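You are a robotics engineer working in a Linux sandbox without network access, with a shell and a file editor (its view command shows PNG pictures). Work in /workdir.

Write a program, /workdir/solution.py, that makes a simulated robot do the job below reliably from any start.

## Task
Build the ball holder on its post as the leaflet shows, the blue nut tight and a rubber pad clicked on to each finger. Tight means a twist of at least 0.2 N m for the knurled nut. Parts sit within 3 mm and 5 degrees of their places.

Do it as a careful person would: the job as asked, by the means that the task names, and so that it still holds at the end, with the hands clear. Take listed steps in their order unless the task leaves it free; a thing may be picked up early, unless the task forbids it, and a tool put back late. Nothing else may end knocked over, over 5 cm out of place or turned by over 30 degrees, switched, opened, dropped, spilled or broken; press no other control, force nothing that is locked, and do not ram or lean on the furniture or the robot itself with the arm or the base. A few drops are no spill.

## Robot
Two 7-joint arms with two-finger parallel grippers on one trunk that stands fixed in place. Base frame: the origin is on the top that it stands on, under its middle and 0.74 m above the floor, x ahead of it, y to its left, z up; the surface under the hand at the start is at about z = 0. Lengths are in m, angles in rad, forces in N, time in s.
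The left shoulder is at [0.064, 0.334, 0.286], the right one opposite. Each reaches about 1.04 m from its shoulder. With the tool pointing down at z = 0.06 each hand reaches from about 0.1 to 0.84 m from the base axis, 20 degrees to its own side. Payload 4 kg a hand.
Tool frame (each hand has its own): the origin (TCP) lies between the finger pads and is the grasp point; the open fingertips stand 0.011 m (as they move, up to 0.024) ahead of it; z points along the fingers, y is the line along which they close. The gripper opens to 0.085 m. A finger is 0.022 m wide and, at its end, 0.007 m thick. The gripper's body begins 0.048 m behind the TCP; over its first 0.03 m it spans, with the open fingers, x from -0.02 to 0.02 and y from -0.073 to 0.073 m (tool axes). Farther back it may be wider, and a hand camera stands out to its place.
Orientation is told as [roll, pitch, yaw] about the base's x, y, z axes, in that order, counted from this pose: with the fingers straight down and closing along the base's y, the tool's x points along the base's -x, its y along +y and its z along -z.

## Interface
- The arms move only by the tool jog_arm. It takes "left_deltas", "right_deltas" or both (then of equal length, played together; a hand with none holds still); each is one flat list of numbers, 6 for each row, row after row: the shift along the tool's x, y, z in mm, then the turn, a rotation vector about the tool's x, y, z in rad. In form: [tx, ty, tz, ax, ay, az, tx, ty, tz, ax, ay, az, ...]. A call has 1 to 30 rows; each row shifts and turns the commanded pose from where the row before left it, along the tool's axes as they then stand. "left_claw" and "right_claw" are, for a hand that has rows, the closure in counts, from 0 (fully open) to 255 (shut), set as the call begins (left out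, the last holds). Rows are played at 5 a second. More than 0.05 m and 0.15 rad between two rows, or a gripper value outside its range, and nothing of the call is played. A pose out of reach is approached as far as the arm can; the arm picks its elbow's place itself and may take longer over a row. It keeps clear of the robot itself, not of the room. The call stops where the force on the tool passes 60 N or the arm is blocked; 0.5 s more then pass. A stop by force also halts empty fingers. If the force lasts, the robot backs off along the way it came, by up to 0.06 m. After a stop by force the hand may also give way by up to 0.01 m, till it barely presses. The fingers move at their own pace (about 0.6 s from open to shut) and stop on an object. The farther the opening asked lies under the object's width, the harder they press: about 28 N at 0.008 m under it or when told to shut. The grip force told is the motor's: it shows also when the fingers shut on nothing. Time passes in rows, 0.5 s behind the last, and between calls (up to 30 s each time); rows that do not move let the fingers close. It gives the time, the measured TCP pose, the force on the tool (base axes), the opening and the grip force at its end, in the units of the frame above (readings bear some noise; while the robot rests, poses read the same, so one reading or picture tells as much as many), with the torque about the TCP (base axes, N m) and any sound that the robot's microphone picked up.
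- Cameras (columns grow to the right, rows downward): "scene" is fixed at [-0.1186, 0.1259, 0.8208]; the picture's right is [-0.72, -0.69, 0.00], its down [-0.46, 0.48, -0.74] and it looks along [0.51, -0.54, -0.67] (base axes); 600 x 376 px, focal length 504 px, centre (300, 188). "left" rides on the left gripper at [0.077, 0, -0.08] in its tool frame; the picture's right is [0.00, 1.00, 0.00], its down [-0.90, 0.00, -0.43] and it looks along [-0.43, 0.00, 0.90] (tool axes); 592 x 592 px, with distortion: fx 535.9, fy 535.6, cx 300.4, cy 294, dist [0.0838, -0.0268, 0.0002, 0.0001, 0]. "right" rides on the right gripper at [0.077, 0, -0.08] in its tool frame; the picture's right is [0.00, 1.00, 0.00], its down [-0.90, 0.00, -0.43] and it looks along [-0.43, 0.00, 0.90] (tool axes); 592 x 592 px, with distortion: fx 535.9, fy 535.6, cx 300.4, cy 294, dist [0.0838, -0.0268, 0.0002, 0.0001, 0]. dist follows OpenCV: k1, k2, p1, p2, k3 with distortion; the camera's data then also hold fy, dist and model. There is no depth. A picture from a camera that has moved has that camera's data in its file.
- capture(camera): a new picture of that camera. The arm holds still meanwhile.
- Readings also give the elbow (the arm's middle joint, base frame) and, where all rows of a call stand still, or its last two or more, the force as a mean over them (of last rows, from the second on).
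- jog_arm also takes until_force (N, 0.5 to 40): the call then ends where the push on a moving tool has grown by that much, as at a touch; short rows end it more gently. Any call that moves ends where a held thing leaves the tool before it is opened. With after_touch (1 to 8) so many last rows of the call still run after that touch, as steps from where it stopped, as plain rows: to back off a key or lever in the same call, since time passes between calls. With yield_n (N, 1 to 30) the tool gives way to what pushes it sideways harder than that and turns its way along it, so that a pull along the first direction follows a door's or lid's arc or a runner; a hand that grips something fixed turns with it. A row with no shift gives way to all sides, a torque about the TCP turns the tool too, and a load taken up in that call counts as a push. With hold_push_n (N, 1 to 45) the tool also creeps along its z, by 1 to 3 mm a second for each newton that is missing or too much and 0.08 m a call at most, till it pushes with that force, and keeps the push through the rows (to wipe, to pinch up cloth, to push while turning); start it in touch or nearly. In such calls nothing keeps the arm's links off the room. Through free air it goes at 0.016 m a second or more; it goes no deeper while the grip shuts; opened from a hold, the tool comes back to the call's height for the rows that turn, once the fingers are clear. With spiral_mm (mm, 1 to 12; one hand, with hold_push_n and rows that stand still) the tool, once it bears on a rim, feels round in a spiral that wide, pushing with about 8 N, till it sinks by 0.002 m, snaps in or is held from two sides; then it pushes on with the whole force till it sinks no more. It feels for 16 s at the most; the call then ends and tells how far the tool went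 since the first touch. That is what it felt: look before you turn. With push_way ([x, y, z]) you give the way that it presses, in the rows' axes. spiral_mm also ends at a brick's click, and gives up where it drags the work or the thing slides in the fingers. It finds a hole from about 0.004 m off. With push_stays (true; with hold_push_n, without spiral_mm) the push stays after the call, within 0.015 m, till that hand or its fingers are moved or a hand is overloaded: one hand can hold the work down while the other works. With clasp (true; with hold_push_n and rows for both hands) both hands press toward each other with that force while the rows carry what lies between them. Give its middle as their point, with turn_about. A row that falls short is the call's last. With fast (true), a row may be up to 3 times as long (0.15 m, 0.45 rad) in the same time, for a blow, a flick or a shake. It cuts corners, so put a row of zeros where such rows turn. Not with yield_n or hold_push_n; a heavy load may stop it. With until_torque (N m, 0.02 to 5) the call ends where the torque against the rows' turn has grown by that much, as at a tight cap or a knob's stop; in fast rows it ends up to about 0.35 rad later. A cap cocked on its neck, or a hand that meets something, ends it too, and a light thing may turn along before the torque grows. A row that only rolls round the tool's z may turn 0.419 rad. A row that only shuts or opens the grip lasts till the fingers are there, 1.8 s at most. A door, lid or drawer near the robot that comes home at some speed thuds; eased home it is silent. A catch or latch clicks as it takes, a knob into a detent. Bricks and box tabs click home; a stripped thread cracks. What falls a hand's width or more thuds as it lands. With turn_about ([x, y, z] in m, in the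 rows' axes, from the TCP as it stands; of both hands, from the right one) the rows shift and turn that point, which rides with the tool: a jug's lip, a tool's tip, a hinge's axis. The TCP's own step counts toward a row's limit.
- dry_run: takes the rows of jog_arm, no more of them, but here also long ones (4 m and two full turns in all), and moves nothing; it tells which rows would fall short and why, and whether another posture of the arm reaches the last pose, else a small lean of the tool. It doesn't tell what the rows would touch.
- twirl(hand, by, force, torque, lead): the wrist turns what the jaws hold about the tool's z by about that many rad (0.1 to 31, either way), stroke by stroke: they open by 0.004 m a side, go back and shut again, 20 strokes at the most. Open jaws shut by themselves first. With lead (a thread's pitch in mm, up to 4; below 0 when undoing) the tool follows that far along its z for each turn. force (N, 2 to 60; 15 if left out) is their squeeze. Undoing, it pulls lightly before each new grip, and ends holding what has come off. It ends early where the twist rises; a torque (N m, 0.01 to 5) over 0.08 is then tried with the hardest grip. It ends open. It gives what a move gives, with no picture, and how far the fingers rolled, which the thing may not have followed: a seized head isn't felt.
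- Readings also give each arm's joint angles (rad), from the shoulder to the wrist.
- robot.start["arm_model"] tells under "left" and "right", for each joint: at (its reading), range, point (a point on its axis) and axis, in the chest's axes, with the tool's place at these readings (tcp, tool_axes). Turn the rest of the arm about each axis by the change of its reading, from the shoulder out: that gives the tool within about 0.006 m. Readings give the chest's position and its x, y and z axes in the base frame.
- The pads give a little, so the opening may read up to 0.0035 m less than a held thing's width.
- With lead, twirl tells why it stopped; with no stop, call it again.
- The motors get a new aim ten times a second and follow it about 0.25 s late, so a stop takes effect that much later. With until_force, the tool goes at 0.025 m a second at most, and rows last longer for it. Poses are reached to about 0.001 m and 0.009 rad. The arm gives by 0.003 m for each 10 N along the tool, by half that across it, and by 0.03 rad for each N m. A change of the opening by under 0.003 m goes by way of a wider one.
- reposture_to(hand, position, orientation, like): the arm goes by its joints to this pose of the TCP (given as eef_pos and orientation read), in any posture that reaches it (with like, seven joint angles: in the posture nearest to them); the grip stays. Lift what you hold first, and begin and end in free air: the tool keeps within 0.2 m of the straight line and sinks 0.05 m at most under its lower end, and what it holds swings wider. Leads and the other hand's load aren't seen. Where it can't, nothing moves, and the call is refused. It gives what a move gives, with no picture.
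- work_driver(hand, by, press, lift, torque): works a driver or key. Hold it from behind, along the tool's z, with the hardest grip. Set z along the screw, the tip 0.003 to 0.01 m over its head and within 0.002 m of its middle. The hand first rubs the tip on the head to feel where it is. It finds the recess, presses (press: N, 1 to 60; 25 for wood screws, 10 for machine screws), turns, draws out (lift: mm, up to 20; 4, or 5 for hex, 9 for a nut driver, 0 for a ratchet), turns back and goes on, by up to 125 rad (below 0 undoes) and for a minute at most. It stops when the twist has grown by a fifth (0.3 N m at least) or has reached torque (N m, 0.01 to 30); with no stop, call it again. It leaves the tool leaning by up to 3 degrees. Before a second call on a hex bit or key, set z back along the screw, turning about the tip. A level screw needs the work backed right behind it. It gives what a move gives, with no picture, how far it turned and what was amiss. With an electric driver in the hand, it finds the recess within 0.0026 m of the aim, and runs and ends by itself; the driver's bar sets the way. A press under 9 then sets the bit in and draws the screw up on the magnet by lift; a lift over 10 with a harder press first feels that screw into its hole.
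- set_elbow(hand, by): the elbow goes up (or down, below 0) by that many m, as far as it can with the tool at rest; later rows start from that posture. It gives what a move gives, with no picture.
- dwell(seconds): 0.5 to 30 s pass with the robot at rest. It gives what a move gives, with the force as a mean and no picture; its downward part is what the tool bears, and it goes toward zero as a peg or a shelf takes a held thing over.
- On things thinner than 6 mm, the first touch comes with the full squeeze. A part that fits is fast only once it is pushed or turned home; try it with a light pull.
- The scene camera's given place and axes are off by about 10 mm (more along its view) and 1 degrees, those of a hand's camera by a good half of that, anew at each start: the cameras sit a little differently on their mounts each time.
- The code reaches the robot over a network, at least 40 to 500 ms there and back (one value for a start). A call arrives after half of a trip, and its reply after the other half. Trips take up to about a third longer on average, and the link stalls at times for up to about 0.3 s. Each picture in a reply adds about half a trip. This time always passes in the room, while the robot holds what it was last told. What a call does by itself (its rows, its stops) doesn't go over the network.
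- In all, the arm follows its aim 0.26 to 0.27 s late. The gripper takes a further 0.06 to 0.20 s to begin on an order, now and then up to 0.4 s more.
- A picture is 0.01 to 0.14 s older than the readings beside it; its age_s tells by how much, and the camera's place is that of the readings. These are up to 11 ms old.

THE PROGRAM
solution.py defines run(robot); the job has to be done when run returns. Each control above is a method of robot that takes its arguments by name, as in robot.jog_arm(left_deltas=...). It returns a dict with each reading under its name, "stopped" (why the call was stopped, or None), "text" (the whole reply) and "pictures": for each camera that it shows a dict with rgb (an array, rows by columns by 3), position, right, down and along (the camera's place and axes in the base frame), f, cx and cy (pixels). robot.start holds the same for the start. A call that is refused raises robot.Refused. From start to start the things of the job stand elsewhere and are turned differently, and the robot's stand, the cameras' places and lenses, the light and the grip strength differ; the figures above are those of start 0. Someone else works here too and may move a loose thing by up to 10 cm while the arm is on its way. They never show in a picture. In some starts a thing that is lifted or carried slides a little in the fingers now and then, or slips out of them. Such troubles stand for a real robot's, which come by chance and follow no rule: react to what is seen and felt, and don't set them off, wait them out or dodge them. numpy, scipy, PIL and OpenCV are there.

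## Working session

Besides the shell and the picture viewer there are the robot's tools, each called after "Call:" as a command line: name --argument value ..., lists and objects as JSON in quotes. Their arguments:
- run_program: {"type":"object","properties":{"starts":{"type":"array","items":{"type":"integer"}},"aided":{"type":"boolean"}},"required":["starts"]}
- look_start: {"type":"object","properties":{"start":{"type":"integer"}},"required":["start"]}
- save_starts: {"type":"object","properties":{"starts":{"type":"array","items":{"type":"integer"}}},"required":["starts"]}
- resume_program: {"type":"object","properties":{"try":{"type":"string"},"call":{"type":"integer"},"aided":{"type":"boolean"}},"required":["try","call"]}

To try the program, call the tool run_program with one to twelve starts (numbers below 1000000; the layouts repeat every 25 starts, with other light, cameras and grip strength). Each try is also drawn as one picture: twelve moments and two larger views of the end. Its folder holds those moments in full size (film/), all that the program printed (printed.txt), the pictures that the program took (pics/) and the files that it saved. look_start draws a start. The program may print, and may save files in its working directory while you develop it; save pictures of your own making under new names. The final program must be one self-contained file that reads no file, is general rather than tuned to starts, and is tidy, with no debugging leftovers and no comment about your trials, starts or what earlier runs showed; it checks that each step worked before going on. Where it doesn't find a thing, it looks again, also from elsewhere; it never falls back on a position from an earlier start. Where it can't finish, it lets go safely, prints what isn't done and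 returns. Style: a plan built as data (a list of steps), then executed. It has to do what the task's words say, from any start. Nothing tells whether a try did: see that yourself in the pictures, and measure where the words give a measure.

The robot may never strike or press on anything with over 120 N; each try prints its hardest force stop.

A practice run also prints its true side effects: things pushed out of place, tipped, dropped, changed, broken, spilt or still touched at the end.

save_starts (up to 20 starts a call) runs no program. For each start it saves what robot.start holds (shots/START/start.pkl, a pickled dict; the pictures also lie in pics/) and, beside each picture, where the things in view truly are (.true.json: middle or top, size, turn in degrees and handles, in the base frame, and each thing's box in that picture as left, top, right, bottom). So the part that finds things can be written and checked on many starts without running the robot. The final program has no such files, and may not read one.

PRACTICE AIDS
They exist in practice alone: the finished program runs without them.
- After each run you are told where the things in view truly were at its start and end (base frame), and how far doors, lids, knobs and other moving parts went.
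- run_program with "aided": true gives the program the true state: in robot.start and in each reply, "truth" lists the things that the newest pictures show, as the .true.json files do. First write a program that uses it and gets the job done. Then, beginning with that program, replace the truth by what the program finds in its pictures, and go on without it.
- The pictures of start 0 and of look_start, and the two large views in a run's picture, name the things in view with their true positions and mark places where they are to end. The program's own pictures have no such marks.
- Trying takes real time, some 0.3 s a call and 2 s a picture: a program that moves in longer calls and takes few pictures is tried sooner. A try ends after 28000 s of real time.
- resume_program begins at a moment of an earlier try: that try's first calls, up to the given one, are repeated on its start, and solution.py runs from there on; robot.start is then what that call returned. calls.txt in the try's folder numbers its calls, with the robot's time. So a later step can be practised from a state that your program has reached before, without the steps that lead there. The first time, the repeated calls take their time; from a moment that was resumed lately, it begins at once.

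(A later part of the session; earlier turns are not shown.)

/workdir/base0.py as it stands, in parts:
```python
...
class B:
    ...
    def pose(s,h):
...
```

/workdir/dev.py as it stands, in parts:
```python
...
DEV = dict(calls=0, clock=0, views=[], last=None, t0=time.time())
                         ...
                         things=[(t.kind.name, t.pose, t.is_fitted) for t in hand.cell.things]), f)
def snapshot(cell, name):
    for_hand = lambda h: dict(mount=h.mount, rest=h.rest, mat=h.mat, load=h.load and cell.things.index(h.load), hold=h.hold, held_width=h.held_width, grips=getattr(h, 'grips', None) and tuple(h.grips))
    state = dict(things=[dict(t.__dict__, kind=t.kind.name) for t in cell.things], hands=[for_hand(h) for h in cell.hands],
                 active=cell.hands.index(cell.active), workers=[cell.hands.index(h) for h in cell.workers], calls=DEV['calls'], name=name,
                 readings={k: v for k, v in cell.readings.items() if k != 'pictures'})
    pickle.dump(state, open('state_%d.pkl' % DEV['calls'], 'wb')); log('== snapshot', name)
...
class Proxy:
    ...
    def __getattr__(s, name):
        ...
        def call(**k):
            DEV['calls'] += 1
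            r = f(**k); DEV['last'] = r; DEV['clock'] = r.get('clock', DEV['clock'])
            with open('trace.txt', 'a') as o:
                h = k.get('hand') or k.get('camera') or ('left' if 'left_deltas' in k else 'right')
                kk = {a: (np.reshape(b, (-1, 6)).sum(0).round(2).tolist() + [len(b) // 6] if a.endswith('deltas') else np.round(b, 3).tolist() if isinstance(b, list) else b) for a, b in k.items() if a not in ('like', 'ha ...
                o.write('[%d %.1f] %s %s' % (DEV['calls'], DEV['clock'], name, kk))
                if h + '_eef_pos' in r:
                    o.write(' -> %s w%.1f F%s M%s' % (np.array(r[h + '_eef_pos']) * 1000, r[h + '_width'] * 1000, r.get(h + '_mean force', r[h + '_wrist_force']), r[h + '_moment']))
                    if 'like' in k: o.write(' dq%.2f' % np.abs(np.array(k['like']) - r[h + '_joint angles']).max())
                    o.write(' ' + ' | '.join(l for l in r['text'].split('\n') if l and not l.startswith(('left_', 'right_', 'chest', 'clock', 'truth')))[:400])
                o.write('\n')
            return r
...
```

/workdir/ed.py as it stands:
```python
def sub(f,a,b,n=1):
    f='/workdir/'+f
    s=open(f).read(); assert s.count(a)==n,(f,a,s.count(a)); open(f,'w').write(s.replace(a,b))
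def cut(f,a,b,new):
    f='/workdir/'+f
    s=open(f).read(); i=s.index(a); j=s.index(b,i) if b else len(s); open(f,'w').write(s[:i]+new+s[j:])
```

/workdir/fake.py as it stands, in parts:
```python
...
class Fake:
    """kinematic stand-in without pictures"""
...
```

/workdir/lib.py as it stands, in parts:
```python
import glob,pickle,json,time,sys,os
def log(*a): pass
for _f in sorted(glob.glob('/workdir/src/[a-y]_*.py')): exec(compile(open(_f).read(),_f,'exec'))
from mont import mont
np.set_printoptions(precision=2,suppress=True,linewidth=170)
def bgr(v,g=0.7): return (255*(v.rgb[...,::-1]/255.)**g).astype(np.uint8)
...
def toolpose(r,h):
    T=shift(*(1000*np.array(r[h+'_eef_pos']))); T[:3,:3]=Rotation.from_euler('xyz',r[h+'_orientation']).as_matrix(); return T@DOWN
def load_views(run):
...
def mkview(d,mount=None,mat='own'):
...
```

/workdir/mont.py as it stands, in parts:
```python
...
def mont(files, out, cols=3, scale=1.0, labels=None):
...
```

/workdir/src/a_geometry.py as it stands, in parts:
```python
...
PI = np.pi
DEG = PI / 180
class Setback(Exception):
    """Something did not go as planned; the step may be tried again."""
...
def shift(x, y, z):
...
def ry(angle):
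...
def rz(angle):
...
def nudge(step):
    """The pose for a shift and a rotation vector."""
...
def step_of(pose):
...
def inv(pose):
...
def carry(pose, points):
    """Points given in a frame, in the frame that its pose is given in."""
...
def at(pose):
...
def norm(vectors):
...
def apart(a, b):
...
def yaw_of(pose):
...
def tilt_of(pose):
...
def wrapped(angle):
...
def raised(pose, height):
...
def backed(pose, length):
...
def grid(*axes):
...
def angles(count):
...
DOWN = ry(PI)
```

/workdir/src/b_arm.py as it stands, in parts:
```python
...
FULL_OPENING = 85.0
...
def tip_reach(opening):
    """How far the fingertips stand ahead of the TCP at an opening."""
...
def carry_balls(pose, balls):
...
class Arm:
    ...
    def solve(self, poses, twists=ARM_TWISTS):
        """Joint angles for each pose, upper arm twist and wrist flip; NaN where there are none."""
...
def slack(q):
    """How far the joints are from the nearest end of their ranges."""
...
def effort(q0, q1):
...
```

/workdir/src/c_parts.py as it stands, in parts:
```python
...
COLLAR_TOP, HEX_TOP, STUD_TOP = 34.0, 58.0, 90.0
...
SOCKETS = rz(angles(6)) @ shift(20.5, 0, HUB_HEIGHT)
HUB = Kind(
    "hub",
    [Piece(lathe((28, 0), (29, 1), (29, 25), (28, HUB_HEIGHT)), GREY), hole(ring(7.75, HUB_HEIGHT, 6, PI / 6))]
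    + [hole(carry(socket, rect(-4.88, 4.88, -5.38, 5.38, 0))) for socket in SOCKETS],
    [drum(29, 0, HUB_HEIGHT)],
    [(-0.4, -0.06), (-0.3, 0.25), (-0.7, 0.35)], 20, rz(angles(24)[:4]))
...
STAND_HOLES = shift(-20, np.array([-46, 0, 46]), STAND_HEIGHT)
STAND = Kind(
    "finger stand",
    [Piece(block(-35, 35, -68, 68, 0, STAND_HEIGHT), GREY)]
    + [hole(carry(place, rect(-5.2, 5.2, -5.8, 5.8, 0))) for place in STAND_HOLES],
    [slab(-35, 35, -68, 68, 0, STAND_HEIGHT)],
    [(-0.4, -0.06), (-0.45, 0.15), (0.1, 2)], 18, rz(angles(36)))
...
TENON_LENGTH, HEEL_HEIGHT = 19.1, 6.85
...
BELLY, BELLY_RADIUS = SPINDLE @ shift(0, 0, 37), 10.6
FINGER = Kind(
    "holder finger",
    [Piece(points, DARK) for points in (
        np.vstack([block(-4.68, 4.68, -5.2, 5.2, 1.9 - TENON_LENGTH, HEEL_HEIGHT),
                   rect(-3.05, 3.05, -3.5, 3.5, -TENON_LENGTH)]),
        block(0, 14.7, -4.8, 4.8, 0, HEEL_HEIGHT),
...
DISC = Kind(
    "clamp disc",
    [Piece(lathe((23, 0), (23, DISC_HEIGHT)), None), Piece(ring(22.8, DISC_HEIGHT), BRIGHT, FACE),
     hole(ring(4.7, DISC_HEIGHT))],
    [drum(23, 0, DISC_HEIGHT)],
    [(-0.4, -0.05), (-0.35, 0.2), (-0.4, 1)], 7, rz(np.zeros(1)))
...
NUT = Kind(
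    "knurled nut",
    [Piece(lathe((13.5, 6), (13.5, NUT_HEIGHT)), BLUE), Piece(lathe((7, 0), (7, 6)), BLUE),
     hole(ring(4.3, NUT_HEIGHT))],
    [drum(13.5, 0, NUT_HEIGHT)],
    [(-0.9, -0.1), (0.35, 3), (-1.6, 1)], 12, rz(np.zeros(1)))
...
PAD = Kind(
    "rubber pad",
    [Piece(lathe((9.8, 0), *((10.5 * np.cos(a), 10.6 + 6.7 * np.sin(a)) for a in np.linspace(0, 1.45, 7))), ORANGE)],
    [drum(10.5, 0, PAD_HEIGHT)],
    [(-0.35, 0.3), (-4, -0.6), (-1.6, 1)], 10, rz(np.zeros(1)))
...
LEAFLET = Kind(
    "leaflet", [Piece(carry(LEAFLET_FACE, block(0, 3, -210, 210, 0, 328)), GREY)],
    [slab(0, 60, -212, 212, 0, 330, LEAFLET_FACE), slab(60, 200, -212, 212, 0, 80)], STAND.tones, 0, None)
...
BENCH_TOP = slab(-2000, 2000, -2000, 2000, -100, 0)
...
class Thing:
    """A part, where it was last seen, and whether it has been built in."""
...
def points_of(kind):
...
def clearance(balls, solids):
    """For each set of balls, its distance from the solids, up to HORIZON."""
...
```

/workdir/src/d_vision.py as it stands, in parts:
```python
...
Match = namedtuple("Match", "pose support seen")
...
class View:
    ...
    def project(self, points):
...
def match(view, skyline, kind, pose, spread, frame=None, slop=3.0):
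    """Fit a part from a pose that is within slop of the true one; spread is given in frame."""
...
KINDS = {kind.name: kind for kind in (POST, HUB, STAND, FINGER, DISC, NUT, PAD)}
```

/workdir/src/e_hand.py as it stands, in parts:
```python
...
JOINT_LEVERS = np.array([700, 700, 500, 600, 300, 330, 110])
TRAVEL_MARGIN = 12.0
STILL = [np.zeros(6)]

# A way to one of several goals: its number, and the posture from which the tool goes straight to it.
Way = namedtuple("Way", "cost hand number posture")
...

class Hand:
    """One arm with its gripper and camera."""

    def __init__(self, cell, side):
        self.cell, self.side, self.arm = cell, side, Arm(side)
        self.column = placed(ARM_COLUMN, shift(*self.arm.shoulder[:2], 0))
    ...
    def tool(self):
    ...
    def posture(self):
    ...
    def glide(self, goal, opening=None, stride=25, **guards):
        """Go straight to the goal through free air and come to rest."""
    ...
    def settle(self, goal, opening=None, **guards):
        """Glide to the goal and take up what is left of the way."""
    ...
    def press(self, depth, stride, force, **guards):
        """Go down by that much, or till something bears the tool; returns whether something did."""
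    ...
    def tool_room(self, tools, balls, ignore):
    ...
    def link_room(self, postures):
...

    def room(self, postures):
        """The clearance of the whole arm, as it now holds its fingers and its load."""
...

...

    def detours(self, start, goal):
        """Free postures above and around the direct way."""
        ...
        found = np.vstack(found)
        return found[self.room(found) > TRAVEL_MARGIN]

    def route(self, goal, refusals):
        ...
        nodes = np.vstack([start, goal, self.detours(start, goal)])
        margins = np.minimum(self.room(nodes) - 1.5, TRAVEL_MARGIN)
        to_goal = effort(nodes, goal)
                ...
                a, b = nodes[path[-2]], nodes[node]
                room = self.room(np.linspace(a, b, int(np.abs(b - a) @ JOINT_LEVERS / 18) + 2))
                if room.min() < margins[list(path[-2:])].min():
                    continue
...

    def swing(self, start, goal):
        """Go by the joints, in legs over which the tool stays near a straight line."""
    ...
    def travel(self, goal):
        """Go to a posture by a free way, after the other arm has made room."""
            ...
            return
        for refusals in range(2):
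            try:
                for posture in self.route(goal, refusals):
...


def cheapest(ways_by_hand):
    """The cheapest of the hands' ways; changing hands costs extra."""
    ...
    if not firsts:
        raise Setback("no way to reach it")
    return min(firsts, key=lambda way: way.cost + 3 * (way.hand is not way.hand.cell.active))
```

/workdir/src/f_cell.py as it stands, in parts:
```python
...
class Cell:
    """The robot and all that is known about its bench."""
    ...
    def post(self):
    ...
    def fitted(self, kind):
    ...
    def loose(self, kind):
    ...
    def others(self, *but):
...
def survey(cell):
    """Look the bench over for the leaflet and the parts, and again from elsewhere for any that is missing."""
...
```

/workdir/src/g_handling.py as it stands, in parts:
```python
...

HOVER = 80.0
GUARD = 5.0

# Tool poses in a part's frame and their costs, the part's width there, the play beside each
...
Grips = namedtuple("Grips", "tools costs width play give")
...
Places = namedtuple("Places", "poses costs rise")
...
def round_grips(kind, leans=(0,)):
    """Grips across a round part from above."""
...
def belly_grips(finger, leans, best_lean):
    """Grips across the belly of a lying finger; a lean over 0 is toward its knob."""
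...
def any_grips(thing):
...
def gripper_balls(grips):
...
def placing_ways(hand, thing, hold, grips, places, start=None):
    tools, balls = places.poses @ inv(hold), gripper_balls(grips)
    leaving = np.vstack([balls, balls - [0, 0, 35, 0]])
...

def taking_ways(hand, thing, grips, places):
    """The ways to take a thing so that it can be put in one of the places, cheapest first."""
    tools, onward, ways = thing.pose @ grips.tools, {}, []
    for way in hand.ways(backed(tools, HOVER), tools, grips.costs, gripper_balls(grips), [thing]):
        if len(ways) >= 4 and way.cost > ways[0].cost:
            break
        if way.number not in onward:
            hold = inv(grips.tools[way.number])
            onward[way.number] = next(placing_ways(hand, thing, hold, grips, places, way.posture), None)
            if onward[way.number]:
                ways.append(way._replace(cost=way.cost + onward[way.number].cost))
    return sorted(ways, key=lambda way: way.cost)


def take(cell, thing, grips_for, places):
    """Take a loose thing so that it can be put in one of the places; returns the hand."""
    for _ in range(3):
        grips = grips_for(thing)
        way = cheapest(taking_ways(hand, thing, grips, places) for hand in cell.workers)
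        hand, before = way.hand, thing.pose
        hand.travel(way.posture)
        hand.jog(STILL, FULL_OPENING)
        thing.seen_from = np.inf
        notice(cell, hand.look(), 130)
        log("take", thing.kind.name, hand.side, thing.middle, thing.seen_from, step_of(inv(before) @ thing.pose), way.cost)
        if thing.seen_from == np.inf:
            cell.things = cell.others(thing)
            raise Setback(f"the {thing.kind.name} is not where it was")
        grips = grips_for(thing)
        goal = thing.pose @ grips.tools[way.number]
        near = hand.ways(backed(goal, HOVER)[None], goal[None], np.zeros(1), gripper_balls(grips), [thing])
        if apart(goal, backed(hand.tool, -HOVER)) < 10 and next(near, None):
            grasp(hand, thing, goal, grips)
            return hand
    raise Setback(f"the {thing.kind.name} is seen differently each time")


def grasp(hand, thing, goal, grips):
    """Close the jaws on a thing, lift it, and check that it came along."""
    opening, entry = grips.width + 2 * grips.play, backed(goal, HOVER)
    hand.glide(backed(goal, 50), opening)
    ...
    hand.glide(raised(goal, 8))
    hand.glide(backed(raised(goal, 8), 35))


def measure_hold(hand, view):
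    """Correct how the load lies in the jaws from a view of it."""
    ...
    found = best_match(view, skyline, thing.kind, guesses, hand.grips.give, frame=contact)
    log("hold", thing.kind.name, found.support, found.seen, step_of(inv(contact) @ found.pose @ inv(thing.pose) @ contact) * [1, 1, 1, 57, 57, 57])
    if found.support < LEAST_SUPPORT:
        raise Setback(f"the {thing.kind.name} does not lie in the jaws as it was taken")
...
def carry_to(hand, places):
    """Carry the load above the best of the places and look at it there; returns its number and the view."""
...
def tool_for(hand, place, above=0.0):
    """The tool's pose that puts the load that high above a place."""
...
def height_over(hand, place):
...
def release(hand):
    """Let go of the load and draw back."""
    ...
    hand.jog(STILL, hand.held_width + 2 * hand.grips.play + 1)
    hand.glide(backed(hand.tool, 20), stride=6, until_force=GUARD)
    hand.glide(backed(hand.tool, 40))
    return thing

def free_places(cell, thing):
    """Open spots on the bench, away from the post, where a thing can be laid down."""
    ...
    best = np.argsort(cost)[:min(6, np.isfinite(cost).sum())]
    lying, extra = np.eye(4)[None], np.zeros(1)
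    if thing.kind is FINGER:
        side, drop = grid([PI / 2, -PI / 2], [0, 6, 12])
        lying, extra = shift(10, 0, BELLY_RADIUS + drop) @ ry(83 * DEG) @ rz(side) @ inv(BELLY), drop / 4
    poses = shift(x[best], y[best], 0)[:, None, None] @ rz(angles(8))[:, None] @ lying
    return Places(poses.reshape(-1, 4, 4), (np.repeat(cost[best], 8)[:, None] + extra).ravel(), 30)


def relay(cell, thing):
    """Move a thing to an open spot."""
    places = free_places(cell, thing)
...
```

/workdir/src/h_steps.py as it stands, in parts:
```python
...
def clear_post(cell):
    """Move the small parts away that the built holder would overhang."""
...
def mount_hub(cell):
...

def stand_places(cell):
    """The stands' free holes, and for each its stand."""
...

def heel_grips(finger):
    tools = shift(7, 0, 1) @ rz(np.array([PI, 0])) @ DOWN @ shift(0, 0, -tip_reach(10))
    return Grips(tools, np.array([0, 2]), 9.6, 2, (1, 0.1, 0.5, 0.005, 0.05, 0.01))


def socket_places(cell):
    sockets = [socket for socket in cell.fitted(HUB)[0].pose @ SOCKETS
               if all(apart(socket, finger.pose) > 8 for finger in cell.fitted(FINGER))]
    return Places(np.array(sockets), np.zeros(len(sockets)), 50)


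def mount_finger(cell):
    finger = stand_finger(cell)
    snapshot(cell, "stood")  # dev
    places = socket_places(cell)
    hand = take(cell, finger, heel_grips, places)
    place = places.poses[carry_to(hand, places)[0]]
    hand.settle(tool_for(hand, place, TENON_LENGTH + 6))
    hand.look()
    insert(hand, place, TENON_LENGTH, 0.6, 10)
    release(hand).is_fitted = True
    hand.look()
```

```bash
cd /workdir; python3 - <<'E'
from ed import *
f='src/e_hand.py'
cut(f,'    def room(self, postures):','    def detours(self','''    def rooms(self, postures):
        """How clear the gripper and its load are of things and of the bench, and how clear the links are."""
        tools, balls = self.arm.tool(postures), self.balls(self.opening, self.load, self.hold)
        return np.stack([self.tool_room(tools, balls, [self.load]), clearance(carry_balls(tools, balls), [BENCH_TOP]),
                         self.link_room(postures)], -1)

    def ways(self, chains, costs, balls, ignore=(), start=None):
        """The ways along chains of poses that straight moves join, cheapest first."""
        chains = np.array(chains)
        postures = self.arm.solve(chains)
        spare = slack(postures).min(0)
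        cost = (costs[:, None] + effort(self.posture if start is None else start, postures[0])
                + 0.4 * np.abs(postures[0, ..., 2]) + 5 * np.maximum(0.35 - spare, 0)
                + 3 * np.maximum(0.3 - np.abs(postures[..., 5]).min(0), 0))
        cost[(spare < 0.1) | ~(np.abs(postures - postures[0]).max((0, -1)) < 0.9)] = np.inf
        open_to = np.flatnonzero(np.isfinite(cost).any(1))
        if not len(open_to):
            return
        links = chains[:, open_to]
        tools = np.vstack([links[:1], *(np.linspace(a, b, 4)[1:] for a, b in zip(links, links[1:]))])
        room = self.tool_room(tools, balls, ignore)
        is_free = (room[0] > TRAVEL_MARGIN) & (room.min(0) > 0.5)
        is_free &= clearance(carry_balls(links, balls[balls[:, 3] > 0]), [BENCH_TOP]).min(0) > 0.3
        cost[open_to] += np.where(is_free, 0.2 * np.maximum(10 - room.min(0), 0), np.inf)[:, None]
        order = np.argsort(cost, None)[:np.isfinite(cost).sum()]
        for batch in np.array_split(order, len(order) // 30 + 1) if len(order) else ():
            numbers, branches = np.unravel_index(batch, cost.shape)
            is_free = self.link_room(postures[:, numbers, branches]).min(0) > 5
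            for number, branch in zip(numbers[is_free], branches[is_free]):
                yield Way(cost[number, branch], self, number, postures[0, number, branch])

    def ways_to(self, poses, costs):
        """The ways to poses in free air."""
        return self.ways([poses], costs, self.balls(self.opening, self.load, self.hold), [self.load])

    def withdraw(self):
        """Go straight up or back, if that gives the gripper more room to swing."""
        up, back = grid([0, 20, 45, 80], [0, 20, 45])
        share = np.linspace(0, 1, 6)[:, None]
        tools = raised(backed(self.tool, share * back), share * up)
        options = self.arm.solve(tools, self.posture[2:3])
        change = np.nan_to_num(effort(self.posture, options), nan=9.0)
        postures = np.take_along_axis(options, change.argmin(-1)[..., None, None], -2)[..., 0, :]
        is_reached = (slack(postures[1:]).min(0) > 0.03) & (change.min(-1).max(0) < 1)
        rooms = np.minimum(self.rooms(np.nan_to_num(postures)), TRAVEL_MARGIN + 2)
        cost = (up + back) / 30 + 3 * (rooms[0] - rooms.min(0))[:, :2].sum(1) - rooms[-1].sum(1)
        best = np.where(is_reached, cost, np.inf).argmin()
        if best:
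            self.glide(tools[-1, best], until_force=GUARD)

''')
sub(f,'return found[self.room(found) > TRAVEL_MARGIN]','return found[self.rooms(found).min(1) > TRAVEL_MARGIN]')
sub(f,'margins = np.minimum(self.room(nodes) - 1.5, TRAVEL_MARGIN)','margins = np.minimum(self.rooms(nodes) - 1.5, TRAVEL_MARGIN)')
sub(f,'''                room = self.room(np.linspace(a, b, int(np.abs(b - a) @ JOINT_LEVERS / 18) + 2))
                if room.min() < margins[list(path[-2:])].min():''','''                rooms = self.rooms(np.linspace(a, b, int(np.abs(b - a) @ JOINT_LEVERS / 18) + 2))
                if (rooms < margins[list(path[-2:])].min(0)).any():''')
sub(f,'''            return
        for refusals in range(2):''','''            return
        self.withdraw()
        for refusals in range(2):''')
sub(f,'TRAVEL_MARGIN = 12.0\n','TRAVEL_MARGIN = 12.0\nGUARD = 5.0\n')
f='src/g_handling.py'
sub(f,'GUARD = 5.0\n','')
cut(f,'    tools, balls = places.poses @ inv(hold)','def taking_ways','''    tools = places.poses @ inv(hold)
    return hand.ways([raised(tools, places.rise), tools, backed(tools, RETREAT)], places.costs, gripper_balls(grips),
                     [thing], start)


''')
sub(f,'HOVER = 80.0','HOVER, RETREAT = 80.0, 40.0')
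sub(f,'hand.ways(backed(tools, HOVER), tools,','hand.ways([backed(tools, HOVER), tools],')
sub(f,'hand.ways(backed(goal, HOVER)[None], goal[None],','hand.ways([[backed(goal, HOVER)], [goal]],')
sub(f,'''    hand.glide(backed(hand.tool, 20), stride=6, until_force=GUARD)
    hand.glide(backed(hand.tool, 40))
''','''    hand.glide(backed(hand.tool, RETREAT), stride=6, until_force=GUARD)
''')
E
cat > t11.py <<'E'
from lib import *
from fake import Fake
import lib
lib.record=lambda *a:None
def world(n):
    cell=Cell(Fake(n)); cell.things=[Thing(KINDS.get(k,LEAFLET),p,f) for k,p,f in pickle.load(open(f'world{n}.pkl','rb'))]
    for hand in cell.hands[::-1]:
        side = cell.post.pose[1, 3] - 430 * hand.arm.sign
        side = min(side, -330) if hand.side == "right" else max(side, 330)
        x, y, yaw = grid([200, 280, 360], side + hand.arm.sign * np.array([-40, 0, 60, 250]), angles(8))
        hand.rest = cheapest([hand.ways_to(shift(x, y, 400) @ rz(yaw) @ DOWN, np.abs(y - side) / 40)]).posture
        hand.travel(hand.rest)
    cell.workers=[h for h in cell.hands if (slack(h.arm.solve(raised(cell.post.pose, 150) @ rz(angles(4)) @ DOWN)) > 0.15).any()]
    return cell
if __name__=='__main__':
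  for n in (0,5,7,8,20,21):
    cell=world(n); hub=cell.loose(HUB)[0]; hub.pose=cell.post.pose@shift(0,0,34)@rz(PI/6); hub.is_fitted=True
    fs=cell.loose(FINGER); f=fs[0]
    for k,x in enumerate(fs[1:]): x.pose=hub.pose@SOCKETS[k]; x.is_fitted=True
    print('world',n,at(cell.post.pose))
    for side in (1,-1):
        T,roll,flip=grid(np.array([25,35,45,55])*DEG,np.array([0,12,22])*DEG,[0,PI])
        # roll toward the spindle's upper side
        tools=BELLY@rz(side*(PI/2+roll))@ry(-PI/2-T)@shift(-4,0,5.5-tip_reach(20))@rz(PI-flip)
        el=np.arcsin(-tools[:,2,2])/DEG
        g=Grips(tools,None,20.6,5,None)
        def best(pose,rise):
            out=''
            for h in cell.workers:
                TT=pose@tools
                ws=list(h.ways([raised(TT,rise),TT,backed(TT,40)],np.zeros(len(TT)),gripper_balls(g),[f]))
                out+='%s%2d '%(h.side[0],len({w.number for w in ws}))
            return out
        row=[]
        for k in range(6):
            for j,x in enumerate(fs[1:]): x.pose=hub.pose@SOCKETS[(k+1+j)%6]
            row.append(best(hub.pose@SOCKETS[k],50))
        print(' side',side,'sockets',' | '.join(row))
        print('         stands ',' | '.join(best(s.pose@STAND_HOLES[1]@rz(a),55) for s in cell.loose(STAND) for a in (0,PI)))
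  print(el.round())
E
time python3 t11.py
```

```text
world 0 [ 315. -480.    0.]
 side 1 sockets r24  | r 0  | r12  | r24  | r 8  | r16 
         stands  r 2  | r 0  | r10  | r18 
 side -1 sockets r 8  | r22  | r12  | r 0  | r24  | r22 
         stands  r 6  | r10  | r 0  | r 0 
world 5 [315.  20.   0.]
 side 1 sockets r 0 l20  | r 8 l 0  | r 0 l 6  | r 4 l 4  | r22 l 0  | r 0 l16 
         stands  r 0 l 1  | r 3 l 3  | r 6 l10  | r 0 l 0 
 side -1 sockets r16 l 0  | r 0 l22  | r 0 l 6  | r 7 l 0  | r 0 l 8  | r20 l 2 
         stands  r 9 l 9  | r 0 l 2  | r10 l 0  | r 3 l 3 
world 7 [ 265. -130.    0.]
 side 1 sockets r18 l14  | r 8 l 0  | r 0 l11  | r 2 l 0  | r22 l 0  | r12 l16 
         stands  r 0 l 1  | r 0 l 3  | r10 l10  | r 8 l 0 
 side -1 sockets r16 l 0  | r 8 l22  | r20 l 4  | r 0 l 2  | r 0 l 0  | r18 l 0 
         stands  r 8 l 5  | r 0 l 0  | r10 l 0  | r 0 l 1 
world 8 [ 315. -480.    0.]
 side 1 sockets r24  | r 0  | r12  | r24  | r 8  | r16 
         stands  r 1  | r 0  | r 7  | r10 
 side -1 sockets r 8  | r22  | r12  | r 0  | r24  | r22 
         stands  r 9  | r15  | r 0  | r 0 
world 20 [315.  20.   0.]
 side 1 sockets r 0 l20  | r 8 l 0  | r 0 l 6  | r 4 l 4  | r20 l 0  | r 0 l10 
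         stands  r 0 l 1  | r 3 l 3  | r 6 l 8  | r 0 l 0 
 side -1 sockets r14 l 0  | r 0 l20  | r 0 l 6  | r 7 l 0  | r 0 l 8  | r20 l 2 
         stands  r 7 l 7  | r 0 l 2  | r10 l 0  | r 3 l 3 
world 21 [215.  20.   0.]
 side 1 sockets r 0 l 8  | r 6 l 0  | r 0 l 0  | r 0 l 0  | r22 l 4  | r 6 l16 
         stands  r 0 l 1  | r 0 l 0  | r10 l10  | r 0 l 0 
 side -1 sockets r16 l 8  | r 2 l22  | r 0 l 0  | r 0 l 0  | r 0 l 5  | r 6 l 0 
         stands  r 9 l 9  | r 0 l 0  | r10 l 0  | r 0 l 0 
[13. 13. 23. 23. 31. 31. 18. 18. 27. 27. 35. 35. 23. 23. 31. 31. 38. 38. 27. 27. 33. 33. 39. 39.]
real	0m7.455s
user	0m6.758s
sys	0m0.448s
```

```bash
cd /workdir
python3 - <<'E'
from ed import *
f='src/e_hand.py'
sub(f,'''class Hand:''','''class OutOfReach(Setback):
    """No arm has a free way there."""


class Hand:''')
sub(f,'raise Setback("no way to reach it")','raise OutOfReach("no way to reach it")')
f='src/g_handling.py'
cut(f,'def taking_ways','def grasp','''def taking_ways(hand, thing, grips, places):
    """The ways to take a thing so that it can be put in one of the places, cheapest first."""
    tools, onward, ways = thing.pose @ grips.tools, {}, []
    costs = grips.costs - 3 * is_before(hand, tools)
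    for way in hand.ways([backed(tools, HOVER), tools], costs, gripper_balls(grips), [thing]):
        if len(ways) >= 4 and way.cost > ways[0].cost:
            break
        if way.number not in onward:
            hold = inv(grips.tools[way.number])
            onward[way.number] = next(placing_ways(hand, thing, hold, grips, places, way.posture), None)
            if onward[way.number]:
                ways.append(way._replace(cost=way.cost + onward[way.number].cost))
    return sorted(ways, key=lambda way: way.cost)


def is_before(hand, tools):
    """Which of these tool poses lie straight ahead of the hand."""
    steps = inv(hand.tool) @ backed(tools, HOVER)
    return (norm(at(steps)) < 14) & (np.trace(steps, axis1=1, axis2=2) > 2 + 2 * np.cos(0.17))


def take(cell, thing, grips_for, places):
    """Take a thing so that it can be put in one of the places; returns the hand."""
    looked = None
    for _ in range(5):
        grips = grips_for(thing)
        way = cheapest(taking_ways(hand, thing, grips, places) for hand in cell.workers)
        hand, tools, before = way.hand, thing.pose @ grips.tools, thing.pose
        if hand is looked and is_before(hand, tools)[way.number]:
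            grasp(hand, thing, tools[way.number], grips)
            return hand
        hand.travel(way.posture)
        hand.jog(STILL, FULL_OPENING)
        looked = hand
        if not thing.is_fitted:
            thing.seen_from = np.inf
            notice(cell, hand.look(), 130)
            log("take", thing.kind.name, hand.side, thing.middle, thing.seen_from, step_of(inv(before) @ thing.pose), way.cost, way.number, err(thing))
            if thing.seen_from == np.inf:
                cell.things = cell.others(thing)
                raise Setback(f"the {thing.kind.name} is not where it was")
    raise Setback(f"the {thing.kind.name} is seen differently each time")


''')
sub(f,'''    hand.glide(backed(raised(goal, 8), 35))
''','''    hand.glide(backed(raised(goal, 8), 35))
    measure_hold(hand, hand.look())
''')
sub(f,'''    log("hold", thing.kind.name, found.support, found.seen, step_of(inv(contact) @ found.pose @ inv(thing.pose) @ contact) * [1, 1, 1, 57, 57, 57])
''','''    log("hold", thing.kind.name, found.support, found.seen, step_of(inv(contact) @ found.pose @ inv(thing.pose) @ contact) * [1, 1, 1, 57, 57, 57], err(thing), err(Thing(thing.kind, found.pose)))
''')
cut(f,'def relay(cell',None,'''def lay_down(hand, places):
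    thing, place = hand.load, places.poses[carry_to(hand, places)[0]]
    hand.glide(tool_for(hand, place, 5), until_force=GUARD)
    hand.press(6, 0.7, 2)
    log("relay", thing.kind.name, thing.middle, height_over(hand, place))
    release(hand)
    thing.seen_from = np.inf


def relay(cell, thing, places):
    """Move a thing to one of these open spots."""
    lay_down(take(cell, thing, any_grips, places), places)


def handy_places(cell, thing, grips_for, places):
    """The open spots from which a thing could be taken to one of the places."""
    spots = free_places(cell, thing)
    costs = np.full(len(spots.poses), np.inf)
    for up in np.unique(spots.poses[:, 2, :3].round(3), axis=0):
        alike = np.flatnonzero(norm(spots.poses[:, 2, :3] - up) < 0.01)
        grips = grips_for(Thing(thing.kind, spots.poses[alike[0]]))
        tools = (spots.poses[alike, None] @ grips.tools).reshape(-1, 4, 4)
        for hand in cell.workers:
            onward = [next(placing_ways(hand, thing, inv(tool), grips, places), None) for tool in grips.tools]
            onward = np.tile(grips.costs + [way.cost if way else np.inf for way in onward], len(alike))
            for way in hand.ways([backed(tools, HOVER), tools], onward, gripper_balls(grips), [thing]):
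                spot = alike[way.number // len(grips.tools)]
                costs[spot] = min(costs[spot], way.cost)
    return spots._replace(costs=spots.costs + costs)


def can_take(cell, thing, grips_for, places):
    return any(taking_ways(hand, thing, grips_for(thing), places) for hand in cell.workers)


def fetch(cell, kind, grips_for, places):
    """Take one of the loose parts of a kind; one that cannot be taken where it lies is first moved."""
    if not cell.loose(kind):
        survey(cell)
    things = sorted(cell.loose(kind), key=lambda thing: apart(thing.pose, cell.post.pose))
    if not things:
        raise Setback(f"no {kind.name} is to be found")
    for thing in things:
        if can_take(cell, thing, grips_for, places):
            return take(cell, thing, grips_for, places)
    for thing in things:
        spots = handy_places(cell, thing, grips_for, places)
        if can_take(cell, thing, any_grips, spots):
            relay(cell, thing, spots)
            return take(cell, thing, grips_for, places)
    raise OutOfReach(f"no {kind.name} can be brought to its place")
''')
sub(f,'''        side, drop = grid([PI / 2, -PI / 2], [0, 6, 12])
        lying, extra = shift(10, 0, BELLY_RADIUS + drop) @ ry(83 * DEG) @ rz(side) @ inv(BELLY), drop / 4
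    poses = shift(x[best], y[best], 0)[:, None, None] @ rz(angles(8))[:, None] @ lying
    return Places(poses.reshape(-1, 4, 4), (np.repeat(cost[best], 8)[:, None] + extra).ravel(), 30)''','''        side = np.copysign(PI / 2, -thing.pose[2, 1])
        lying = shift(10, 0, BELLY_RADIUS) @ ry(83 * DEG) @ rz(side) @ inv(BELLY)
    poses = shift(x[best], y[best], 0)[:, None] @ rz(angles(8)) @ lying
    return Places(poses.reshape(-1, 4, 4), np.repeat(cost[best], 8), 45)''')
sub(f,'    lying, extra = np.eye(4)[None], np.zeros(1)\n','    lying = np.eye(4)\n')
cut(f,'    for up in np.unique','    return spots._replace','''    grips = grips_for(Thing(thing.kind, spots.poses[0]))
    tools = (spots.poses[:, None] @ grips.tools).reshape(-1, 4, 4)
    for hand in cell.workers:
        onward = [next(placing_ways(hand, thing, inv(tool), grips, places), None) for tool in grips.tools]
        onward = np.tile(grips.costs + [way.cost if way else np.inf for way in onward], len(costs))
        for way in hand.ways([backed(tools, HOVER), tools], onward, gripper_balls(grips), [thing]):
            costs[way.number // len(grips.tools)] = min(costs[way.number // len(grips.tools)], way.cost)
''')
f='src/h_steps.py'
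sub(f,'            relay(cell, thing)\n','            relay(cell, thing, free_places(cell, thing))\n')
cut(f,'def stand_places',None,'''def heel_grips(finger):
    tools = shift(7, 0, 1) @ rz(np.array([PI, 0])) @ DOWN @ shift(0, 0, -tip_reach(10))
    return Grips(tools, np.array([0, 1]), 10, 2, (1, 0.1, 0.5, 0.005, 0.02, 0.01))


def socket_grips(finger):
    return belly_grips(finger, range(0, 46, 15), 30)


def socket_places(cell):
    sockets = [socket for socket in cell.fitted(HUB)[0].pose @ SOCKETS
               if all(apart(socket, finger.pose) > 15 for finger in cell.fitted(FINGER))]
    return Places(np.array(sockets), np.zeros(len(sockets)), 50)


def plug_in(hand, places):
    """Put the finger that the hand holds in one of the sockets."""
    place = places.poses[carry_to(hand, places)[0]]
    hand.settle(tool_for(hand, place, TENON_LENGTH + 6))
    hand.look()
    log("near", err(hand.load))
    insert(hand, place, TENON_LENGTH, 2.0, 5)
    hand.look()
    log("in", err(hand.load))
    finger = release(hand)
    finger.is_fitted, finger.pose = True, place
    view = hand.look()
    found = match(view, view.skyline(), FINGER, place, (0.3, 0.3, 3, 0.01, 0.02, 0.02), place)
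    log("finger", found.support, found.seen, step_of(inv(place) @ found.pose) * [1, 1, 1, 57, 57, 57], err(finger))


def vacate_socket(cell):
    """Move a finger on by its heel, from a socket that the next finger can be brought to."""
    places = socket_places(cell)
    for finger in cell.fitted(FINGER):
        cell.things.remove(finger)
        socket = Places(finger.pose[None], np.zeros(1), places.rise)
        is_useful = any(np.isfinite(handy_places(cell, thing, socket_grips, socket).costs).any()
                        for thing in cell.loose(FINGER))
        cell.things.append(finger)
        if is_useful and can_take(cell, finger, heel_grips, places):
            return plug_in(take(cell, finger, heel_grips, places), places)
    raise Setback("no socket can be reached")


def mount_finger(cell):
    try:
        hand = fetch(cell, FINGER, socket_grips, socket_places(cell))
    except OutOfReach:
        vacate_socket(cell)
        hand = fetch(cell, FINGER, socket_grips, socket_places(cell))
    plug_in(hand, socket_places(cell))
''')
sub('dev.py','def snapshot(cell','''def err(thing):
    t = DEV.get('truth') or []; t = t['things'] if isinstance(t, dict) else t
    pose = thing.pose; name = thing.kind.name
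    c = carry(pose, [[31.85, 0, 17.5] if thing.kind is FINGER else [0, 0, points_of(thing.kind)[:, 2].max() / 2]])[0]
    t = [x for x in t if name in x['name'] and 'centre' in x]
    if not t: return 'E-'
    T = min(t, key=lambda x: norm(np.array(x['centre']) * 1000 - c))
    return 'E%s' % np.round(np.r_[c - np.array(T['centre']) * 1000, wrapped(yaw_of(pose) - T['yaw'] * DEG) / DEG if thing.kind in (FINGER, HUB) else 0, tilt_of(pose) / DEG - T['tilt']], 1)
def snapshot(cell''')
sub('dev.py',"DEV['last'] = r;","DEV['last'] = r; DEV['truth'] = r.get('truth') or DEV.get('truth');")
sub('lib.py','def log(*a): pass','def log(*a): pass\ndef err(*a): pass\ndef snapshot(*a): pass')
E
cat > t12.py <<'E'
# kinematic dry run of the whole plan, without vision
from t11 import *
import lib
EV=[]
def look(self): return None
Hand.look=look
def notice(cell,view,span=0):
    for t in cell.things: t.seen_from=1
lib.notice=notice; lib.measure_hold=lambda *a:None
def jog(self,rows,opening=None,**g):
    r=self.cell.robot; r.r=dict(r.r); T=self.tool
    for row in rows: T=T@nudge(row)
    q=self.arm.solve(T,self.posture[2:3]); q=q[np.nan_to_num(effort(self.posture,q),nan=9).argmin()]
    assert slack(q)>0,q
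    r.r[self.side+'_eef_pos']=at(T)/1000; r.r[self.side+'_orientation']=Rotation.from_matrix((T@DOWN)[:3,:3]).as_euler('xyz'); r.r[self.side+'_joint angles']=q
    if opening is not None: r.r[self.side+'_width']=(opening or W[0])/1000
    r.t+=len(rows)*0.2+0.7
    return self.order('jog_arm')
Hand.jog=jog; W=[0]
_g=lib.grasp
def grasp(hand,thing,goal,grips):
    W[0]=grips.width; _g(hand,thing,goal,grips); EV.append('%s:%s%d'%(hand.side[0],thing.kind.name[-3:],np.arccos(-goal[2,2])/DEG))
lib.grasp=grasp
def insert(hand,place,*a): hand.glide(tool_for(hand,place)); EV.append('>%d '%(np.arccos(-hand.tool[2,2])/DEG)); return 0
lib.insert=insert
lib.match=lambda view,sk,kind,pose,*a,**k: Match(pose,1,1)
class V:
    def skyline(s,*a): return None
Hand.look=lambda s:V()
if __name__=='__main__':
  for n in map(int,sys.argv[1:]):
    cell=world(n); t0=time.time(); EV.clear()
    try:
        for step in [clear_post,mount_hub]+[mount_finger]*6: step(cell); EV.append('| ')
    except Setback as e: print('FAIL',step.__name__,repr(e))
    print(n,'cpu %.0f sim %.0f'%(time.time()-t0,cell.robot.t),''.join(EV))
E
python3 t12.py 0 5 7 & python3 t12.py 8 20 21; wait
```

```text
FAIL clear_post OutOfReach('no way to reach it')
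0 cpu 0 sim 6 
FAIL clear_post OutOfReach('no way to reach it')
5 cpu 0 sim 5 
FAIL clear_post OutOfReach('no way to reach it')
7 cpu 0 sim 4 
FAIL mount_finger OutOfReach('no holder finger can be brought to its place')
8 cpu 24 sim 190 r:pad15| r:hub0>0 | r:ger44>80 | r:ger22>80 | r:ger27>66 | r:ger23>86 | r:ger0>0 
FAIL clear_post OutOfReach('no way to reach it')
20 cpu 0 sim 5 
FAIL clear_post OutOfReach('no way to reach it')
21 cpu 0 sim 5 
```

```bash
cd /workdir; cat > t13.py <<'E'
from t12 import *
import traceback
for n in (0,5,7):
    cell=world(n)
    try: clear_post(cell)
    except Setback: print(traceback.format_exc().split('\n')[-12::3]); print([(h.load and h.load.kind.name) for h in cell.hands])
    for thing in cell.loose(FINGER) + cell.loose(DISC) + cell.loose(NUT) + cell.loose(PAD):
        if norm((thing.middle - at(cell.post.pose))[:2]) < 140:
            g=any_grips(thing); T=thing.pose@g.tools; pl=free_places(cell,thing)
            print(n,thing.kind.name,thing.middle-at(cell.post.pose),[len({w.number for w in h.ways([backed(T,80),T],g.costs,gripper_balls(g),[thing])}) for h in cell.workers],len(pl.poses),can_take(cell,thing,any_grips,pl), thing.pose[2,:3], pl.poses[0][2,:3])
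E
python3 t13.py
```

```text
['  File "/workdir/src/h_steps.py", line 28, in clear_post', '  File "/workdir/src/g_handling.py", line 187, in relay', '  File "/workdir/src/g_handling.py", line 80, in take', '    raise OutOfReach("no way to reach it")']
[None, None]
0 holder finger [ -47.1  -130.74   10.6 ] [33] 48 False [ 0.09  0.99 -0.06] [ 0.1  -0.99  0.07]
0 rubber pad [ 58.2  -73.58   5.  ] [119] 48 True [0. 0. 1.] [0. 0. 1.]
0 rubber pad [-125.6   -41.74    5.  ] [72] 48 True [0. 0. 1.] [0. 0. 1.]
['  File "/workdir/src/h_steps.py", line 28, in clear_post', '  File "/workdir/src/g_handling.py", line 187, in relay', '  File "/workdir/src/g_handling.py", line 80, in take', '    raise OutOfReach("no way to reach it")']
[None, None]
5 holder finger [-103.6   -41.56   10.6 ] [23, 22] 48 False [ 0.14  0.99 -0.  ] [ 0.1  -0.99  0.07]
5 holder finger [-69.25  30.65   9.94] [2, 2] 48 False [ 0.09  0.98 -0.19] [ 0.1  -0.99  0.07]
5 knurled nut [106.58  52.35   6.  ] [130, 131] 48 True [0. 0. 1.] [0. 0. 1.]
5 rubber pad [-38.34 110.11   5.  ] [118, 102] 48 True [0. 0. 1.] [0. 0. 1.]
5 rubber pad [ 63.39 -95.75   5.  ] [134, 139] 48 True [0. 0. 1.] [0. 0. 1.]
['  File "/workdir/src/h_steps.py", line 28, in clear_post', '  File "/workdir/src/g_handling.py", line 187, in relay', '  File "/workdir/src/g_handling.py", line 80, in take', '    raise OutOfReach("no way to reach it")']
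[None, None]
7 holder finger [-87.75 -42.11  10.6 ] [9, 19] 48 False [0.14 0.99 0.01] [ 0.1  -0.99  0.07]
7 rubber pad [18.32 83.42  5.  ] [123, 116] 48 True [0. 0. 1.] [0. 0. 1.]
7 rubber pad [-118.83   55.25    5.  ] [68, 90] 48 True [0. 0. 1.] [0. 0. 1.]
7 rubber pad [ 61.66 -77.99   5.  ] [107, 101] 48 True [0. 0. 1.] [0. 0. 1.]
```

```bash
cd /workdir; python3 - <<'E'
from ed import *
f='src/g_handling.py'
sub(f,'''        side = np.copysign(PI / 2, -thing.pose[2, 1])
        lying = shift(10, 0, BELLY_RADIUS) @ ry(83 * DEG) @ rz(side) @ inv(BELLY)''','''        side = np.copysign(94 * DEG, thing.pose[2, 1])
        lying = shift(10, 0, BELLY_RADIUS) @ ry(84.5 * DEG) @ rz(side) @ inv(BELLY)''')
E
python3 -c "
from lib import *
for s in (94,-94,86): print((shift(10, 0, BELLY_RADIUS) @ ry(84.5 * DEG) @ rz(s*DEG) @ inv(BELLY))[2])"
python3 t12.py 0 5 7 & python3 t12.py 20 21; wait
```

```text
[ 0.12  0.99 -0.01  5.66]
[ 0.12 -0.99 -0.01  5.66]
[0.04 0.99 0.11 6.04]
FAIL clear_post OutOfReach('no way to reach it')
20 cpu 0 sim 5 
FAIL clear_post OutOfReach('no way to reach it')
21 cpu 3 sim 48 r:ger23r:ger15
FAIL mount_hub OutOfReach('no hub can be brought to its place')
0 cpu 3 sim 65 r:ger2r:pad0r:pad15| 
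FAIL clear_post OutOfReach('no way to reach it')
5 cpu 2 sim 25 r:ger26/workdir/t12.py:22: RuntimeWarning: invalid value encountered in arccos
  W[0]=grips.width; _g(hand,thing,goal,grips); EV.append('%s:%s%d'%(hand.side[0],thing.kind.name[-3:],np.arccos(-goal[2,2])/DEG))
Traceback (most recent call last):
  File "/workdir/t12.py", line 34, in <module>
    for step in [clear_post,mount_hub]+[mount_finger]*6: step(cell); EV.append('| ')
                                                         ~~~~^^^^^^
  File "/workdir/src/h_steps.py", line 28, in clear_post
    relay(cell, thing, free_places(cell, thing))
    ~~~~~^^^^^^^^^^^^^^^^^^^^^^^^^^^^^^^^^^^^^^^
  File "/workdir/src/g_handling.py", line 187, in relay
    lay_down(take(cell, thing, any_grips, places), places)
             ~~~~^^^^^^^^^^^^^^^^^^^^^^^^^^^^^^^^
  File "/workdir/src/g_handling.py", line 83, in take
    grasp(hand, thing, tools[way.number], grips)
    ~~~~~^^^^^^^^^^^^^^^^^^^^^^^^^^^^^^^^^^^^^^^
  File "/workdir/t12.py", line 22, in grasp
    W[0]=grips.width; _g(hand,thing,goal,grips); EV.append('%s:%s%d'%(hand.side[0],thing.kind.name[-3:],np.arccos(-goal[2,2])/DEG))
                                                           ~~~~~~~~~^~~~~~~~~~~~~~~~~~~~~~~~~~~~~~~~~~~~~~~~~~~~~~~~~~~~~~~~~~~~~~
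ValueError: cannot convert float NaN to integer
```

```bash
cd /workdir; sed -i 's/np.arccos(-goal\[2,2\])/tilt_of(goal@DOWN)/; s/np.arccos(-hand.tool\[2,2\])/tilt_of(hand.tool@DOWN)/' t12.py; cat > t13.py <<'E'
from t12 import *
import traceback
def why(cell,thing,g,pl):
    T=thing.pose@g.tools
    for h in cell.workers:
        ws=list(h.ways([backed(T,80),T],g.costs,gripper_balls(g),[thing])); ns=sorted({w.number for w in ws})
        ok=[len(list(placing_ways(h,thing,inv(g.tools[n]),g,pl))) for n in ns[:8]]
        print('  ',thing.kind.name,thing.middle,h.side,ns[:8],ok)
        if ns and not any(ok):
            TT=pl.poses@g.tools[ns[0]]; b=gripper_balls(g)
            print('   bench',clearance(carry_balls(TT,b[b[:,3]>0]),[BENCH_TOP])[:4],'room',h.tool_room(TT,b,[thing])[:8],h.tool_room(raised(TT,pl.rise),b,[thing])[:8],slack(h.arm.solve(TT)).max(-1)[:8])
for n in (0,5,20,21):
    cell=world(n)
    try: clear_post(cell); mount_hub(cell)
    except Setback: print(n,traceback.format_exc().split('\n')[-12::3]); print([(h.load and h.load.kind.name) for h in cell.hands])
    if n==0:
        thing=cell.loose(HUB)[0]; why(cell,thing,round_grips(HUB),Places(cell.post.pose @ shift(0, 0, COLLAR_TOP) @ rz(angles(6) + PI / 6), np.zeros(6), 75))
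    for thing in cell.loose(FINGER) + cell.loose(DISC) + cell.loose(NUT) + cell.loose(PAD):
        if norm((thing.middle - at(cell.post.pose))[:2]) < 140 and thing.kind is FINGER:
            why(cell,thing,any_grips(thing),free_places(cell,thing))
E
python3 t13.py
```

```text
0 ['Traceback (most recent call last):', '                           ~~~~~~~~~^^^^^^', '  File "/workdir/src/g_handling.py", line 223, in fetch', '']
[None, None]
   hub [ 173.73 -353.92   10.  ] right [] []
5 ['  File "/workdir/src/h_steps.py", line 28, in clear_post', '  File "/workdir/src/g_handling.py", line 187, in relay', '  File "/workdir/src/g_handling.py", line 80, in take', '    raise OutOfReach("no way to reach it")']
[None, None]
   holder finger [245.75  50.65   9.94] right [np.int64(24), np.int64(25)] [0, 0]
   bench [-0.49 -0.49 -0.49 -0.49] room [  9.96  13.95  22.44 -17.93  40.    28.19  30.74  31.17] [ -5.65  -7.47  15.65 -16.99  40.    40.    40.    40.  ] [-1.   -1.   -1.    0.73  1.05  0.9   0.14 -1.  ]
   holder finger [245.75  50.65   9.94] left [np.int64(24), np.int64(25)] [0, 0]
   bench [-0.49 -0.49 -0.49 -0.49] room [  9.96  13.95  22.44 -17.93  40.    28.19  30.74  31.17] [ 25.15  30.58  22.89 -16.99  40.    40.    40.    40.  ] [ 0.35  0.08 -0.28 -0.52 -0.09  0.23  0.43  0.48]
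20 ['  File "/workdir/src/h_steps.py", line 28, in clear_post', '  File "/workdir/src/g_handling.py", line 187, in relay', '  File "/workdir/src/g_handling.py", line 80, in take', '    raise OutOfReach("no way to reach it")']
[None, None]
   holder finger [250.05  26.3   10.6 ] right [] []
   holder finger [250.05  26.3   10.6 ] left [] []
21 ['  File "/workdir/src/h_steps.py", line 28, in clear_post', '  File "/workdir/src/g_handling.py", line 187, in relay', '  File "/workdir/src/g_handling.py", line 80, in take', '    raise OutOfReach("no way to reach it")']
[None, None]
```

```bash
cd /workdir; rm -f view/*.png; cat > t14.py <<'E'
from lib import *
ims=[]
for n,p in ((20,(250,26,10)),(5,(246,50,10)),(21,(170,60,10)),(0,(174,-354,10))):
    best=None
    for d in load_views(f'008_start{n}'):
        v=mkview(d); q=v.project(np.array([p],float))[0]; s=norm(q-296)+apart(v.pose,shift(*p))*0.7
        if best is None or s<best[0]: best=(s,v,q)
    _,v,q=best; a=np.clip(q-170,0,252).astype(int); ims.append(bgr(v)[a[1]:a[1]+340,a[0]:a[0]+340])
mont(ims,'view/a.png',4,1.1)
E
python3 t14.py
```

```text
(no output)
```

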